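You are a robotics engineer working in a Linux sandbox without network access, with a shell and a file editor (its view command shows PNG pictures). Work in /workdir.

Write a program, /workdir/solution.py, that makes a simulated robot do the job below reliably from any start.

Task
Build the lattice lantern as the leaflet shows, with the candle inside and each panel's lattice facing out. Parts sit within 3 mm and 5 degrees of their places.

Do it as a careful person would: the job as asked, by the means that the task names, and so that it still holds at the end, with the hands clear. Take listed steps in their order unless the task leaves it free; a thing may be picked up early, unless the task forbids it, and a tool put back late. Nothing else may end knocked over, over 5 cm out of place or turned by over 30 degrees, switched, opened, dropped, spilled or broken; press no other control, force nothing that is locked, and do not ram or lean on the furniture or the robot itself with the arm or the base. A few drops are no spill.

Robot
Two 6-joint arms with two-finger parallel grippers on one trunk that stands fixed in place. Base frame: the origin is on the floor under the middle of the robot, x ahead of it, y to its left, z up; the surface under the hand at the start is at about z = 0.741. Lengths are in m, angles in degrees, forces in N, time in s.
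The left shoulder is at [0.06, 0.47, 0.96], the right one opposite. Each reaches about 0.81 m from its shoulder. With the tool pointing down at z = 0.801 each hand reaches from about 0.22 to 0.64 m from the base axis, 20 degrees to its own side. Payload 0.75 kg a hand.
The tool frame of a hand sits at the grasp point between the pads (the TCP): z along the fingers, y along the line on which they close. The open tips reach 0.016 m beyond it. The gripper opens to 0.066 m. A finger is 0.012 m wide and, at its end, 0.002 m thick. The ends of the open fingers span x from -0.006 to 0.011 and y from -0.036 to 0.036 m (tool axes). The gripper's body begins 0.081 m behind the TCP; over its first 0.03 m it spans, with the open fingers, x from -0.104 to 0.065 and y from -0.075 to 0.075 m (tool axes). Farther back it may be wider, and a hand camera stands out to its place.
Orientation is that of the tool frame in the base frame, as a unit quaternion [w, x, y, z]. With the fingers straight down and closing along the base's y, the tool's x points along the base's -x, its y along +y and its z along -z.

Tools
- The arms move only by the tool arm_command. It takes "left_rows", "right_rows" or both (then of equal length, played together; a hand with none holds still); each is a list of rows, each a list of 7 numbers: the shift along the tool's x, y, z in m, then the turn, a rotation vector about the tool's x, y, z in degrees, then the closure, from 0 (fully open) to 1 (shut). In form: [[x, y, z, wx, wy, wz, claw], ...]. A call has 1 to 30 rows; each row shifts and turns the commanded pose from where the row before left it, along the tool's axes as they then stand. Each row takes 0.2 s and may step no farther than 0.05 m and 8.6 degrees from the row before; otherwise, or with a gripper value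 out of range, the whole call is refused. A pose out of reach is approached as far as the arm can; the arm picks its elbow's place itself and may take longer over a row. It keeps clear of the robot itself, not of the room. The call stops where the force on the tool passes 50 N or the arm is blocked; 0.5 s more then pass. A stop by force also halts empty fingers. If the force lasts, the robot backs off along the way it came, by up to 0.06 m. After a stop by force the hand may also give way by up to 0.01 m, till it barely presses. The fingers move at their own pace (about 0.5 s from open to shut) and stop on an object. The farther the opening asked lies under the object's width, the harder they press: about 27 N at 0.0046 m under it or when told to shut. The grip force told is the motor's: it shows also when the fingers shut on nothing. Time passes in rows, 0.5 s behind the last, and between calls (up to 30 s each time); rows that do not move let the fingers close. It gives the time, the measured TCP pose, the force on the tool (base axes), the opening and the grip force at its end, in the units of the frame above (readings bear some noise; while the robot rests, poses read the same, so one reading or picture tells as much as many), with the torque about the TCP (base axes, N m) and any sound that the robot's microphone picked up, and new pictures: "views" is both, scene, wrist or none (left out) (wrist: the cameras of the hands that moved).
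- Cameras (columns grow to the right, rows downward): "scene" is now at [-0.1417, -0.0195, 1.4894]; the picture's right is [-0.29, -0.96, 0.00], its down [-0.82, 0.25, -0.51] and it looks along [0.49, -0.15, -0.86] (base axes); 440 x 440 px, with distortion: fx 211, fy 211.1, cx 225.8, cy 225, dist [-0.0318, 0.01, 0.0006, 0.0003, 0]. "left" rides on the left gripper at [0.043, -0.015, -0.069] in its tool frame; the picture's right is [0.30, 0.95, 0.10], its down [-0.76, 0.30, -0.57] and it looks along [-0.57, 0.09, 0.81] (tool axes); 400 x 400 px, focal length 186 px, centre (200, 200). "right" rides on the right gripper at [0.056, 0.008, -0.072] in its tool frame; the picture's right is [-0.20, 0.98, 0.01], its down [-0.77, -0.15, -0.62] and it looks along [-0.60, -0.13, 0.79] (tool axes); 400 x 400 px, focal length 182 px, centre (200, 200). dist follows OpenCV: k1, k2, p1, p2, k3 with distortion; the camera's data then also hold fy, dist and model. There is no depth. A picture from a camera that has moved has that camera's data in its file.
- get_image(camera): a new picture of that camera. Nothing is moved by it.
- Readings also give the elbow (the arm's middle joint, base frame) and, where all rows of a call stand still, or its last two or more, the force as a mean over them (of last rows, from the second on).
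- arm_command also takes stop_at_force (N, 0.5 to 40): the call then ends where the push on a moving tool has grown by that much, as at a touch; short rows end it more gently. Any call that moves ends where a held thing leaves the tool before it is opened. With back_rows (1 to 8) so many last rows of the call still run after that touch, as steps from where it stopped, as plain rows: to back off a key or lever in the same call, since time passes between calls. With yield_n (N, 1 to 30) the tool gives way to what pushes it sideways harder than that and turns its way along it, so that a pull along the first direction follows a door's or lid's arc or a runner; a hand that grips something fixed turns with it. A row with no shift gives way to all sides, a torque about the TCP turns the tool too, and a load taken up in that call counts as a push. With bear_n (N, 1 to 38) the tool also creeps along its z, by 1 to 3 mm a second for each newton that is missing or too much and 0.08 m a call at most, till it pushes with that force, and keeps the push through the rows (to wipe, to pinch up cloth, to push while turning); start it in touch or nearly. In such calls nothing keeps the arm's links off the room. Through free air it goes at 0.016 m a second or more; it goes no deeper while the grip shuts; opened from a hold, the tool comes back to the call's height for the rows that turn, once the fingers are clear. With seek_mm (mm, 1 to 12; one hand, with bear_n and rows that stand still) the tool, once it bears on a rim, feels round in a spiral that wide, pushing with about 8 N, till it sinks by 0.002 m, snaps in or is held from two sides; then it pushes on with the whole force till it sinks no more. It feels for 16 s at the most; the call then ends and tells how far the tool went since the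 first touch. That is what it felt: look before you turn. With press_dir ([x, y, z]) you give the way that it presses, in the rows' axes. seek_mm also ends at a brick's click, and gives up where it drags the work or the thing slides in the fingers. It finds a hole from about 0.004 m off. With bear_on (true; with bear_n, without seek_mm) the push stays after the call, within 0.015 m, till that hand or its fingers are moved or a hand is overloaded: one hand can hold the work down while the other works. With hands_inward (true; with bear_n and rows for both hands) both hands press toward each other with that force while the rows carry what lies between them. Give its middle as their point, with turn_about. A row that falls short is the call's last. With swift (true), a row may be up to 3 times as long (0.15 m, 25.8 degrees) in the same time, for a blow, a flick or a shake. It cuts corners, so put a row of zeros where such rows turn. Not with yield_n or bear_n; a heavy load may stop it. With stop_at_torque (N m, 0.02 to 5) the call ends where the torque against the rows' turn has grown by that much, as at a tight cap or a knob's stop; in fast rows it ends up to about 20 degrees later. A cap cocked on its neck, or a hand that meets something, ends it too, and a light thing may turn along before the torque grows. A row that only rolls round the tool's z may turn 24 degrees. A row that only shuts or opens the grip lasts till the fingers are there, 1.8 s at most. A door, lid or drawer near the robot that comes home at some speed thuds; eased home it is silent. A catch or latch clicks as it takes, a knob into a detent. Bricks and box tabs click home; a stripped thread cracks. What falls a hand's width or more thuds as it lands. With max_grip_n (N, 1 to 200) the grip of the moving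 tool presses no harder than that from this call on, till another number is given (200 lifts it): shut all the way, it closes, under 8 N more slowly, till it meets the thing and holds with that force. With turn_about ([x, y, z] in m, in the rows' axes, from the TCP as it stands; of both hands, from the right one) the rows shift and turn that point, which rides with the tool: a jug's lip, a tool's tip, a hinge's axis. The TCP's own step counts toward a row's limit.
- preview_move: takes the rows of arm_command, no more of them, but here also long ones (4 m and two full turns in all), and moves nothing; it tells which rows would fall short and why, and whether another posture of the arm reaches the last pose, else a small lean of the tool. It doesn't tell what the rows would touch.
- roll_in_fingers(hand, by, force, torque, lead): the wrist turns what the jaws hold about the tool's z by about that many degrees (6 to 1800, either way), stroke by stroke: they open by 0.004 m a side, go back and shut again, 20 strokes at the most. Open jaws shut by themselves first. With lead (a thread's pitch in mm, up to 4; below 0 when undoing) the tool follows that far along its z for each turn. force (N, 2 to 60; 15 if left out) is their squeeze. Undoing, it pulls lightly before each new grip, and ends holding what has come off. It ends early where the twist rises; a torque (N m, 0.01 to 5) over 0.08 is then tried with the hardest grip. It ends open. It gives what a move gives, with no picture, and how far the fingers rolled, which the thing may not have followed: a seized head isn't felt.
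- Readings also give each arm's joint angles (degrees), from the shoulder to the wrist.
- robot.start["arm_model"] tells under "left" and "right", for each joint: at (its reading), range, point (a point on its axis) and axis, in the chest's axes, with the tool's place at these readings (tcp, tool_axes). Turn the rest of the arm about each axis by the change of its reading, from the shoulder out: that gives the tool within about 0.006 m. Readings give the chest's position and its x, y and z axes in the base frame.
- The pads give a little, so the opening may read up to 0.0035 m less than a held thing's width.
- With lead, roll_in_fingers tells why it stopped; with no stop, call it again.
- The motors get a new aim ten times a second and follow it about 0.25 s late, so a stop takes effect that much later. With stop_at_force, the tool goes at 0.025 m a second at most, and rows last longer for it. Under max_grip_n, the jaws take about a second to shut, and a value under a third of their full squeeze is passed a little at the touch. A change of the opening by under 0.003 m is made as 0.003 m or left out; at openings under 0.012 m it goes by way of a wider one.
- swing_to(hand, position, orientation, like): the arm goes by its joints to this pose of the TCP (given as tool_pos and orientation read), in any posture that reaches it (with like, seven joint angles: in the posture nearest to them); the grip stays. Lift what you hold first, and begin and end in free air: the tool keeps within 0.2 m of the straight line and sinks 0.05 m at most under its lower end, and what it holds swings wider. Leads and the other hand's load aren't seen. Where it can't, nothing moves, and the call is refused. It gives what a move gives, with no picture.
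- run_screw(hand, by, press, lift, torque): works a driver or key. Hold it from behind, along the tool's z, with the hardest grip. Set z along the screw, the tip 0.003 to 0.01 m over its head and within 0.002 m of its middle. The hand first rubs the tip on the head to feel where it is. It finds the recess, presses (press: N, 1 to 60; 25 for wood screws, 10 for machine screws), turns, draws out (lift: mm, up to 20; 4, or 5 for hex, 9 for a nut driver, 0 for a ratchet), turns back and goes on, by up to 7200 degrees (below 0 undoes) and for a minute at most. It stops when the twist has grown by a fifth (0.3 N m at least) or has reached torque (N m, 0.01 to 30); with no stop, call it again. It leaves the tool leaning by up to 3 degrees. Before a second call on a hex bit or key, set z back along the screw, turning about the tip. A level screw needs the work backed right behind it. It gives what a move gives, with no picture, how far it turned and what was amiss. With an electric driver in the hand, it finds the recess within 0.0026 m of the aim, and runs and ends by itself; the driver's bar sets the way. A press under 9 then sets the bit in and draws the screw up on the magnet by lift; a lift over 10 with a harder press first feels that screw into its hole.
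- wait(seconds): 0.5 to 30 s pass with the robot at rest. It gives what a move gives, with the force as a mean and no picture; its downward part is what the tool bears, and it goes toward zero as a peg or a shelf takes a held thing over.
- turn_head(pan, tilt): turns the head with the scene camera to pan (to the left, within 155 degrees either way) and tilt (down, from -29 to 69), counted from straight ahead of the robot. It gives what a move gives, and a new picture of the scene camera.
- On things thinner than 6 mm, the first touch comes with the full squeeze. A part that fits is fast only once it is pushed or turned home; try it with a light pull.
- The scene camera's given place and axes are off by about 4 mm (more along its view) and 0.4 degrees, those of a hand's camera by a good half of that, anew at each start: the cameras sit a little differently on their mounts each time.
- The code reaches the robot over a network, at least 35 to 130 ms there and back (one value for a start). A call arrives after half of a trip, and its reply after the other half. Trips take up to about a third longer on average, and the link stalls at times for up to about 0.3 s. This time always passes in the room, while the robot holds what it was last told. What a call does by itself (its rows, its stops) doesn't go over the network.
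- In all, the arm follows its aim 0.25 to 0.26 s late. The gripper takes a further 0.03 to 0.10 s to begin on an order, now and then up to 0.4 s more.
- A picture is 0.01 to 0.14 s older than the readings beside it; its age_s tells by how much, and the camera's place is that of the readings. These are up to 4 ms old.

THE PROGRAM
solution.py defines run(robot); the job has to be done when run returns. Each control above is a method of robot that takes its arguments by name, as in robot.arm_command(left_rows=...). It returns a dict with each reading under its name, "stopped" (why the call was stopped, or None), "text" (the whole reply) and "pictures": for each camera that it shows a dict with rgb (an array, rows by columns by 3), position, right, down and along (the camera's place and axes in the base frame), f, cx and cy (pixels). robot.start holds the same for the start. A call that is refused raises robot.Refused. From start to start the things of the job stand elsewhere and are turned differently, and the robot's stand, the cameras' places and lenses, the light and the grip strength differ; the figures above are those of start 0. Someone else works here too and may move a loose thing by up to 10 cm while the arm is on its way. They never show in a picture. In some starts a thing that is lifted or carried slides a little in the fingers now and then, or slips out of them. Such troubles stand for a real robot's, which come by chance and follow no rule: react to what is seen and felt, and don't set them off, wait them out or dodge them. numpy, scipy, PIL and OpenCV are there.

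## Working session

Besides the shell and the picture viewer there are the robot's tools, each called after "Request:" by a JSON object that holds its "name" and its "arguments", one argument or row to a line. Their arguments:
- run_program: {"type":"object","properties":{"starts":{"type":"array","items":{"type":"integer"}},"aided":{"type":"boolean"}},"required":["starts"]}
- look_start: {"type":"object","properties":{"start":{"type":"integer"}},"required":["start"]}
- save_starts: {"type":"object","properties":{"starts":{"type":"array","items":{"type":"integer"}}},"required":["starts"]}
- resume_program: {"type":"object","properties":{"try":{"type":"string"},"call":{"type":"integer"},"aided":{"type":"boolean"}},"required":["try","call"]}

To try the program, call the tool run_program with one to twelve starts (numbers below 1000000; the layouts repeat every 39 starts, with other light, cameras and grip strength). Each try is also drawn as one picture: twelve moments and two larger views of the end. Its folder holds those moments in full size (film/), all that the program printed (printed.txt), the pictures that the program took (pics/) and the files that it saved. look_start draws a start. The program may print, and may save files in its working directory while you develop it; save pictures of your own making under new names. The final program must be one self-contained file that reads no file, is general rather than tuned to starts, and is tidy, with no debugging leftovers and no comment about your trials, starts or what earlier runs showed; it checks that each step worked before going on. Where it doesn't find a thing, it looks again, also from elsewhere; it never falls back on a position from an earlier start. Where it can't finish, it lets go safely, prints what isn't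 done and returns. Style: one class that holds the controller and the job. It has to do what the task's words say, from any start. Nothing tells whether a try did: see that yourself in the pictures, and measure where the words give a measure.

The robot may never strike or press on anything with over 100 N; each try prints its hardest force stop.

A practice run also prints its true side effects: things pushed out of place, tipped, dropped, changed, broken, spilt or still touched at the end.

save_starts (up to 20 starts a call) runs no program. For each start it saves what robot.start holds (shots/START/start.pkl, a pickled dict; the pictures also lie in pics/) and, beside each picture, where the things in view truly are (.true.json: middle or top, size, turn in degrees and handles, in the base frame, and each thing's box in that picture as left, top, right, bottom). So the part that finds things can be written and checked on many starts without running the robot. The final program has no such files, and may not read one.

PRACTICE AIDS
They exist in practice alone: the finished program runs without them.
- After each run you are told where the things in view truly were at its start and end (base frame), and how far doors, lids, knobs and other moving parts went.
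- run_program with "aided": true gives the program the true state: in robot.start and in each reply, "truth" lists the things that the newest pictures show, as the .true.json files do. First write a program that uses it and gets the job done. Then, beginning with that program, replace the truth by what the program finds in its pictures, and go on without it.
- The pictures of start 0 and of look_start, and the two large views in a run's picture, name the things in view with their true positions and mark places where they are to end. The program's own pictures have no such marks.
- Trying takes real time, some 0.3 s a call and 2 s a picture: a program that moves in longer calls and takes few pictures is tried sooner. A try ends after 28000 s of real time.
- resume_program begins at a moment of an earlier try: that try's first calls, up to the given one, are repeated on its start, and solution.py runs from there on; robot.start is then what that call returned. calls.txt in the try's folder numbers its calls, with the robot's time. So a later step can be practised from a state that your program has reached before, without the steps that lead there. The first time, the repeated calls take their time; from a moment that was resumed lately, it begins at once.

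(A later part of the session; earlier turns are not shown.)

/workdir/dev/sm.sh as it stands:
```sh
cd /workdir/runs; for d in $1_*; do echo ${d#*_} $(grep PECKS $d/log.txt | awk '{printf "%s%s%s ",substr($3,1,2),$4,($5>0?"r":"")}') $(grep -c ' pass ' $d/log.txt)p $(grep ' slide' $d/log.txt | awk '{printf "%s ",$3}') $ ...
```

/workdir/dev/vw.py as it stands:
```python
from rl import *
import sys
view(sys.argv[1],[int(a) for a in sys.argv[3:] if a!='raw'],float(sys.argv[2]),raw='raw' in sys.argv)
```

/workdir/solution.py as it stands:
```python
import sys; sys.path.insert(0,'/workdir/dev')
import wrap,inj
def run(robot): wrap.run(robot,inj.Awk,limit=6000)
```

Request:
{"name": "run_program", "arguments": {
  "starts": [85,46,71,72]
}}

```text
start 85: the program ran to its end; ended at 1829 s after 778 calls; force stops 0; side effects: none; picture: runs/037_start85/film.png
truly, at the start (base frame, m): lantern base middle [0.398, 0.089, 0.743], turned -160.0 degrees; grooved post middle [0.423, 0.325, 0.815], turned -23.0 degrees; grooved post middle [0.493, 0.314, 0.815], turned -176.0 degrees; grooved post middle [0.412, 0.256, 0.815], turned 171.0 degrees; grooved post middle [0.481, 0.244, 0.815], turned -99.0 degrees; lattice panel middle [0.353, -0.157, 0.797], turned 107.0 degrees; lattice panel middle [0.407, -0.14, 0.797], turned 107.0 degrees; lattice panel middle [0.461, -0.124, 0.797], turned 107.0 degrees; lattice panel middle [0.514, -0.107, 0.797], turned 107.0 degrees; battery candle middle [0.548, 0.075, 0.751], turned 42.0 degrees; top rail middle [0.308, 0.37, 0.739], turned -94.0 degrees; top rail middle [0.373, -0.345, 0.739], turned 67.0 degrees; dark handle bar middle [0.421, 0.402, 0.743], turned 179.0 degrees; post holder middle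 [0.452, 0.285, 0.746], turned -99.0 degrees; panel holder middle [0.434, -0.132, 0.746], turned -73.0 degrees; leaflet middle [0.716, 0.074, 0.87], turned -86.0 degrees
truly, at the end (base frame, m): lantern base middle [0.355, 0.029, 0.743], turned -161.0 degrees; grooved post middle [0.322, -0.037, 0.809], turned 19.0 degrees; grooved post middle [0.288, 0.061, 0.809], turned -71.0 degrees; grooved post middle [0.421, -0.003, 0.809], turned 109.0 degrees; grooved post middle [0.387, 0.095, 0.809], turned -161.0 degrees; lattice panel middle [0.404, 0.046, 0.809], turned 109.0 degrees; lattice panel middle [0.337, 0.078, 0.809], turned -161.0 degrees; lattice panel middle [0.305, 0.011, 0.809], turned -71.0 degrees; lattice panel middle [0.371, -0.02, 0.809], turned 19.0 degrees; top rail middle [0.404, 0.046, 0.871], turned 109.0 degrees; top rail middle [0.305, 0.012, 0.871], turned -71.0 degrees; dark handle bar middle [0.354, 0.029, 0.879], turned -161.0 degrees; candleholder middle [0.319, -0.512, 0.757], turned -85.0 degrees; candleholder middle [0.422, -0.514, 0.757], turned -120.0 degrees; post holder middle [0.452, 0.285, 0.746], turned -99.0 degrees; display tray left wall middle [0.331, -0.593, 0.734], turned to -0.0 degrees (shut 90.0, open 0.0)
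truly, parts that move: display tray left wall turns from 90 (shut) to 0 (open) degrees: -0 at the start, -0 to -0 on the way, -0 at the end; display tray left ear turns from 90 (shut) to 0 (open) degrees: -0 at the start, -0 to -0 on the way, -0 at the end
280 Trouble: panel 4 cannot be brought to a seat
345 Trouble: panel 3 cannot be brought to a seat
425 Trouble: panel 1 cannot be brought to a seat
515 Trouble: panel 2 cannot be brought to a seat
680 Trouble: handle 1 cannot be made out
708 Trouble: handle 1 cannot be made out
fitted 12

start 46: the program ran to its end; ended at 1812 s after 845 calls; force stops 0; side effects: none; picture: runs/037_start46/film.png
truly, at the start (base frame, m): lantern base middle [0.398, 0.089, 0.743], turned -160.0 degrees; grooved post middle [0.423, 0.325, 0.815], turned -23.0 degrees; grooved post middle [0.493, 0.314, 0.815], turned -176.0 degrees; grooved post middle [0.412, 0.256, 0.815], turned 171.0 degrees; grooved post middle [0.481, 0.244, 0.815], turned -99.0 degrees; lattice panel middle [0.353, -0.157, 0.797], turned 107.0 degrees; lattice panel middle [0.407, -0.14, 0.797], turned 107.0 degrees; lattice panel middle [0.461, -0.124, 0.797], turned 107.0 degrees; lattice panel middle [0.514, -0.107, 0.797], turned 107.0 degrees; battery candle middle [0.548, 0.075, 0.751], turned 42.0 degrees; top rail middle [0.308, 0.37, 0.739], turned -94.0 degrees; top rail middle [0.373, -0.345, 0.739], turned 67.0 degrees; dark handle bar middle [0.421, 0.402, 0.743], turned 179.0 degrees; panel holder middle [0.434, -0.132, 0.746], turned -73.0 degrees; post holder middle [0.452, 0.285, 0.746], turned -99.0 degrees
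truly, at the end (base frame, m): lantern base middle [0.337, 0.049, 0.743], turned -174.0 degrees; grooved post middle [0.279, 0.095, 0.809], turned -84.0 degrees; grooved post middle [0.383, 0.106, 0.809], turned -174.0 degrees; grooved post middle [0.29, -0.008, 0.809], turned 6.0 degrees; grooved post middle [0.394, 0.002, 0.809], turned 96.0 degrees; lattice panel middle [0.285, 0.043, 0.809], turned -84.0 degrees; lattice panel middle [0.389, 0.054, 0.809], turned 96.0 degrees; lattice panel middle [0.332, 0.101, 0.809], turned -174.0 degrees; lattice panel middle [0.343, -0.003, 0.809], turned 6.0 degrees; top rail middle [0.331, 0.101, 0.871], turned 6.0 degrees; top rail middle [0.342, -0.003, 0.871], turned -174.0 degrees; dark handle bar middle [0.337, 0.049, 0.879], turned -84.0 degrees; candleholder middle [0.319, -0.512, 0.757], turned -85.0 degrees; candleholder middle [0.422, -0.514, 0.757], turned -120.0 degrees; post holder middle [0.452, 0.285, 0.746], turned -100.0 degrees; display tray left wall middle [0.331, -0.593, 0.734], turned to -0.0 degrees (shut 90.0, open 0.0)
truly, parts that move: display tray left wall turns from 90 (shut) to 0 (open) degrees: -0 at the start, -0 to -0 on the way, -0 at the end; display tray left ear turns from 90 (shut) to 0 (open) degrees: -0 at the start, -0 to -0 on the way, -0 at the end
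296 Trouble: panel 1 cannot be brought to a seat
386 Trouble: panel 4 cannot be brought to a seat
470 Trouble: panel 3 cannot be brought to a seat
573 Trouble: panel 2 cannot be brought to a seat
fitted 12

start 71: the program ran to its end; ended at 1525 s after 678 calls; force stops 0; side effects: none; picture: runs/037_start71/film.png
truly, at the start (base frame, m): lantern base middle [0.484, -0.098, 0.75], turned -96.0 degrees; grooved post middle [0.519, 0.184, 0.822], turned -124.0 degrees; grooved post middle [0.582, 0.153, 0.822], turned 51.0 degrees; grooved post middle [0.488, 0.121, 0.822], turned 154.0 degrees; grooved post middle [0.551, 0.09, 0.822], turned -103.0 degrees; lattice panel middle [0.35, -0.265, 0.803], turned 85.0 degrees; lattice panel middle [0.407, -0.27, 0.803], turned 85.0 degrees; lattice panel middle [0.463, -0.274, 0.803], turned -95.0 degrees; lattice panel middle [0.519, -0.279, 0.803], turned 85.0 degrees; battery candle middle [0.274, -0.149, 0.758], turned 158.0 degrees; top rail middle [0.356, 0.071, 0.746], turned 26.0 degrees; top rail middle [0.272, -0.464, 0.746], turned 48.0 degrees; dark handle bar middle [0.353, 0.223, 0.75], turned -78.0 degrees; panel holder middle [0.435, -0.272, 0.753], turned -95.0 degrees; post holder middle [0.535, 0.137, 0.753], turned -116.0 degrees; leaflet middle [0.733, 0.015, 0.87], turned -95.0 degrees
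truly, at the end (base frame, m): lantern base middle [0.362, -0.035, 0.75], turned -66.0 degrees; grooved post middle [0.431, -0.062, 0.816], turned 114.0 degrees; grooved post middle [0.336, -0.104, 0.816], turned 24.0 degrees; grooved post middle [0.293, -0.009, 0.816], turned -66.0 degrees; grooved post middle [0.389, 0.034, 0.816], turned -156.0 degrees; lattice panel middle [0.41, -0.014, 0.815], turned 114.0 degrees; lattice panel middle [0.384, -0.083, 0.815], turned 24.0 degrees; lattice panel middle [0.315, -0.057, 0.815], turned -66.0 degrees; lattice panel middle [0.341, 0.012, 0.815], turned -156.0 degrees; battery candle middle [0.361, -0.035, 0.775], turned -5.0 degrees; top rail middle [0.41, -0.014, 0.878], turned 114.0 degrees; top rail middle [0.315, -0.057, 0.878], turned 114.0 degrees; dark handle bar middle [0.362, -0.036, 0.886], turned -156.0 degrees; panel holder middle [0.435, -0.272, 0.753], turned -94.0 degrees; candleholder middle [0.403, -0.605, 0.765], turned -159.0 degrees; candleholder middle [0.291, -0.604, 0.762], turned -80.0 degrees
truly, parts that move: display tray left ear turns from 90 (shut) to 0 (open) degrees: -0 at the start, -0 to -0 on the way, -0 at the end
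337 Trouble: panel 3 cannot be brought to a seat
385 Trouble: panel 2 cannot be brought to a seat
468 Trouble: panel 1 cannot be brought to a seat
fitted 12

start 72: the program ran to its end; ended at 1535 s after 647 calls; force stops 0; side effects: none; picture: runs/037_start72/film.png
truly, at the start (base frame, m): lantern base middle [0.369, -0.072, 0.753], turned 80.0 degrees; grooved post middle [0.531, 0.189, 0.825], turned 170.0 degrees; grooved post middle [0.601, 0.193, 0.825], turned 3.0 degrees; grooved post middle [0.535, 0.118, 0.825], turned 86.0 degrees; grooved post middle [0.605, 0.122, 0.825], turned -179.0 degrees; lattice panel middle [0.354, -0.221, 0.807], turned 78.0 degrees; lattice panel middle [0.409, -0.233, 0.807], turned 78.0 degrees; lattice panel middle [0.465, -0.245, 0.807], turned 78.0 degrees; lattice panel middle [0.52, -0.257, 0.807], turned 78.0 degrees; battery candle middle [0.52, -0.015, 0.761], turned -175.0 degrees; top rail middle [0.402, -0.352, 0.749], turned -33.0 degrees; top rail middle [0.447, 0.301, 0.749], turned 156.0 degrees; dark handle bar middle [0.417, 0.099, 0.753], turned 90.0 degrees; panel holder middle [0.437, -0.239, 0.756], turned -102.0 degrees; candleholder middle [0.346, -0.533, 0.764], turned -92.0 degrees
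truly, at the end (base frame, m): lantern base middle [0.371, -0.074, 0.753], turned 78.0 degrees; grooved post middle [0.412, -0.136, 0.819], turned 78.0 degrees; grooved post middle [0.331, -0.012, 0.819], turned -102.0 degrees; grooved post middle [0.309, -0.114, 0.819], turned -12.0 degrees; lattice panel middle [0.32, -0.063, 0.819], turned -102.0 degrees; lattice panel middle [0.383, -0.023, 0.819], turned 168.0 degrees; lattice panel middle [0.423, -0.085, 0.819], turned 78.0 degrees; lattice panel middle [0.361, -0.125, 0.819], turned -12.0 degrees; battery candle middle [0.371, -0.073, 0.778], turned 69.0 degrees; top rail middle [0.36, -0.125, 0.882], turned -12.0 degrees; top rail middle [0.382, -0.023, 0.882], turned -12.0 degrees; dark handle bar middle [0.371, -0.074, 0.89], turned 78.0 degrees; candleholder middle [0.346, -0.533, 0.764], turned -92.0 degrees; candleholder middle [0.416, -0.601, 0.764], turned -104.0 degrees; panel holder middle [0.437, -0.239, 0.756], turned -103.0 degrees; display tray left wall middle [0.323, -0.645, 0.743], turned to 0.0 degrees (shut 90.0, open 0.0)
truly, parts that move: display tray left wall turns from 90 (shut) to 0 (open) degrees: 0 at the start, 0 to 0 on the way, 0 at the end
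272 Trouble: panel 4 cannot be brought to a seat
444 Trouble: panel 1 cannot be brought to a seat
553 Trouble: rail 2 is not where it was
fitted 12
```

```bash
cd /workdir/dev && cp lantern.py ../solution.py && sh sm.sh 037; grep -c AWKWARD ../runs/037_*/log.txt; grep "set down" ../runs/037_*/log.txt; awk '$1>=650 && $1<=745' ../runs/037_start85/log.txt | cut -c1-140 | head -90
```

```text
start46 ca1 po1 po1 po1 po1 pa2 pa2 pa4 pa12 ra1 ra1 ha1r 8p base 845 END fitted 12 cpu 91
start71 ca1 po1r po1 po1 po1 pa2 pa2 pa2 pa4 ra1 ra1 ha1r 4p base 678 END fitted 12 cpu 111
start72 ca1 po1r po1r po1 po1r pa2 pa2 pa2 pa2 ra1r ra1 ha1r 4p 647 END fitted 12 cpu 106
start85 ca1 po1r po1 po1 po1 pa4 pa2 pa2 pa2 ra1 ra1 ha1r 6p base 778 END fitted 12 cpu 125
../runs/037_start46/log.txt:4
../runs/037_start71/log.txt:3
../runs/037_start72/log.txt:2
../runs/037_start85/log.txt:4
653  check rail 2
653   refit rail 2 0.49 [ 0.1  0.2  0.4 -0.   0.1  0.1]
653  placed rail 2
653 === step handle cpu=106 s=1.0012 z=0.7314
659   refit handle 1 0.54 [-0.4  0.1  0.   0.   0.   0.1]
662   detect handle 1 scene 0.29 [423.6 403.9]
666   refit handle 1 0.53 [ 5.   2.6  0.   0.   0.  -0.1]
669   detect handle 1 scene 0.29 [423.7 404. ]
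673   refit handle 1 0.53 [ 5.   2.6  0.   0.   0.  -0.1]
676   detect handle 1 scene 0.27 [422.5 403.5]
680   refit handle 1 0.48 [-3.9 -1.9  0.   0.   0.  -0.3]
680 PRINT Trouble: handle 1 cannot be made out
680 === step handle cpu=108 s=1.0012 z=0.7315
683   detect handle 1 scene 0.29 [423.7 403.9]
687   refit handle 1 0.53 [ 5.   2.5  0.   0.   0.  -0.3]
690   detect handle 1 scene 0.28 [423.6 403.8]
694   refit handle 1 0.53 [ 5.   2.6  0.   0.   0.  -0.1]
697   detect handle 1 scene 0.29 [423.5 403.7]
701   refit handle 1 0.54 [ 4.8  2.5  0.   0.   0.  -0.2]
704   detect handle 1 scene 0.28 [423.2 403.8]
708   refit handle 1 0.55 [ 4.5  2.5  0.   0.   0.  -0.2]
708 PRINT Trouble: handle 1 cannot be made out
708 === step handle cpu=111 s=1.0013 z=0.7315
713    missed left handle 1:2
725    missed left base 1:1
725   refit handle 1 0.45 [-0.5  0.2  1.4  0.4  0.8 -0. ]
725   refit handle 1 0.32 [-2.4 -0.3 -1.5 -2.2  1.9 -0.2]
725   refit handle 1 0.33 [-0.7 -0.4 -0.  -1.   0.1 -0.2]
725   refit handle 1 0.22 [ 3.1  0.9  4.7 -0.2 -4.5  0.9]
725   refit handle 1 0.15 [-0. -0.  0. -0.  0. -0.]
729   refit handle 1 0.62 [ 0.9  1.9  0.   6.3  0.5 -0.3]
729   route handle 1 0.0 1
729  pick handle 1 left tilt 0 [ 0.  0. 12.] skew 0
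732    confirm handle 1 0.70 [419.3 402.6] -1.5
743   closed w=10.8 [-1.3  1.1 -1.5  0.2 -0.1 -0. ]
744  insert handle 1 left [  0.    0.  136.2]
```

```bash
cd /workdir/dev && cmp lantern.py ../solution.py && echo "self-contained file in place" && python vw.py 037_start85 1.5 656 659 666 727 729 732; grep -c "handle 1 cannot be made out" ../runs/03[1-7]*/printed.txt | grep -v ":0"; diff final_036.py lantern.py
```

```text
self-contained file in place
../runs/036_start81/printed.txt:2
../runs/037_start85/printed.txt:2
1670c1670
<         """Puts a held part on a free place of the table, lying if the grasp allows it."""
---
>         """Puts a held part on a free place of the table: lying if the grasp allows it, as a standing one may fall."""
1686c1686,1687
<         place = places[next(usable, costs.argmin())]
---
>         choice = next(usable, costs.argmin())
>         place = places[choice]
1690a1692
>         part.last_seen, part.fallen = self.middle(part)[:2], part.fallen or bool(standing[choice])
1733c1735,1738
<         """Eases matters for a part that has no route: it is put down or dragged clear, or else counts as cramped."""
---
>         """Eases matters for a part that has no route: it is put down or dragged clear, or else counts as cramped.
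> 
>         A held panel stands badly on its edge, so the other hand may first take it from all round, like a fallen one.
>         """
1734a1740
>             part.fallen |= part.kind == "panel"
```

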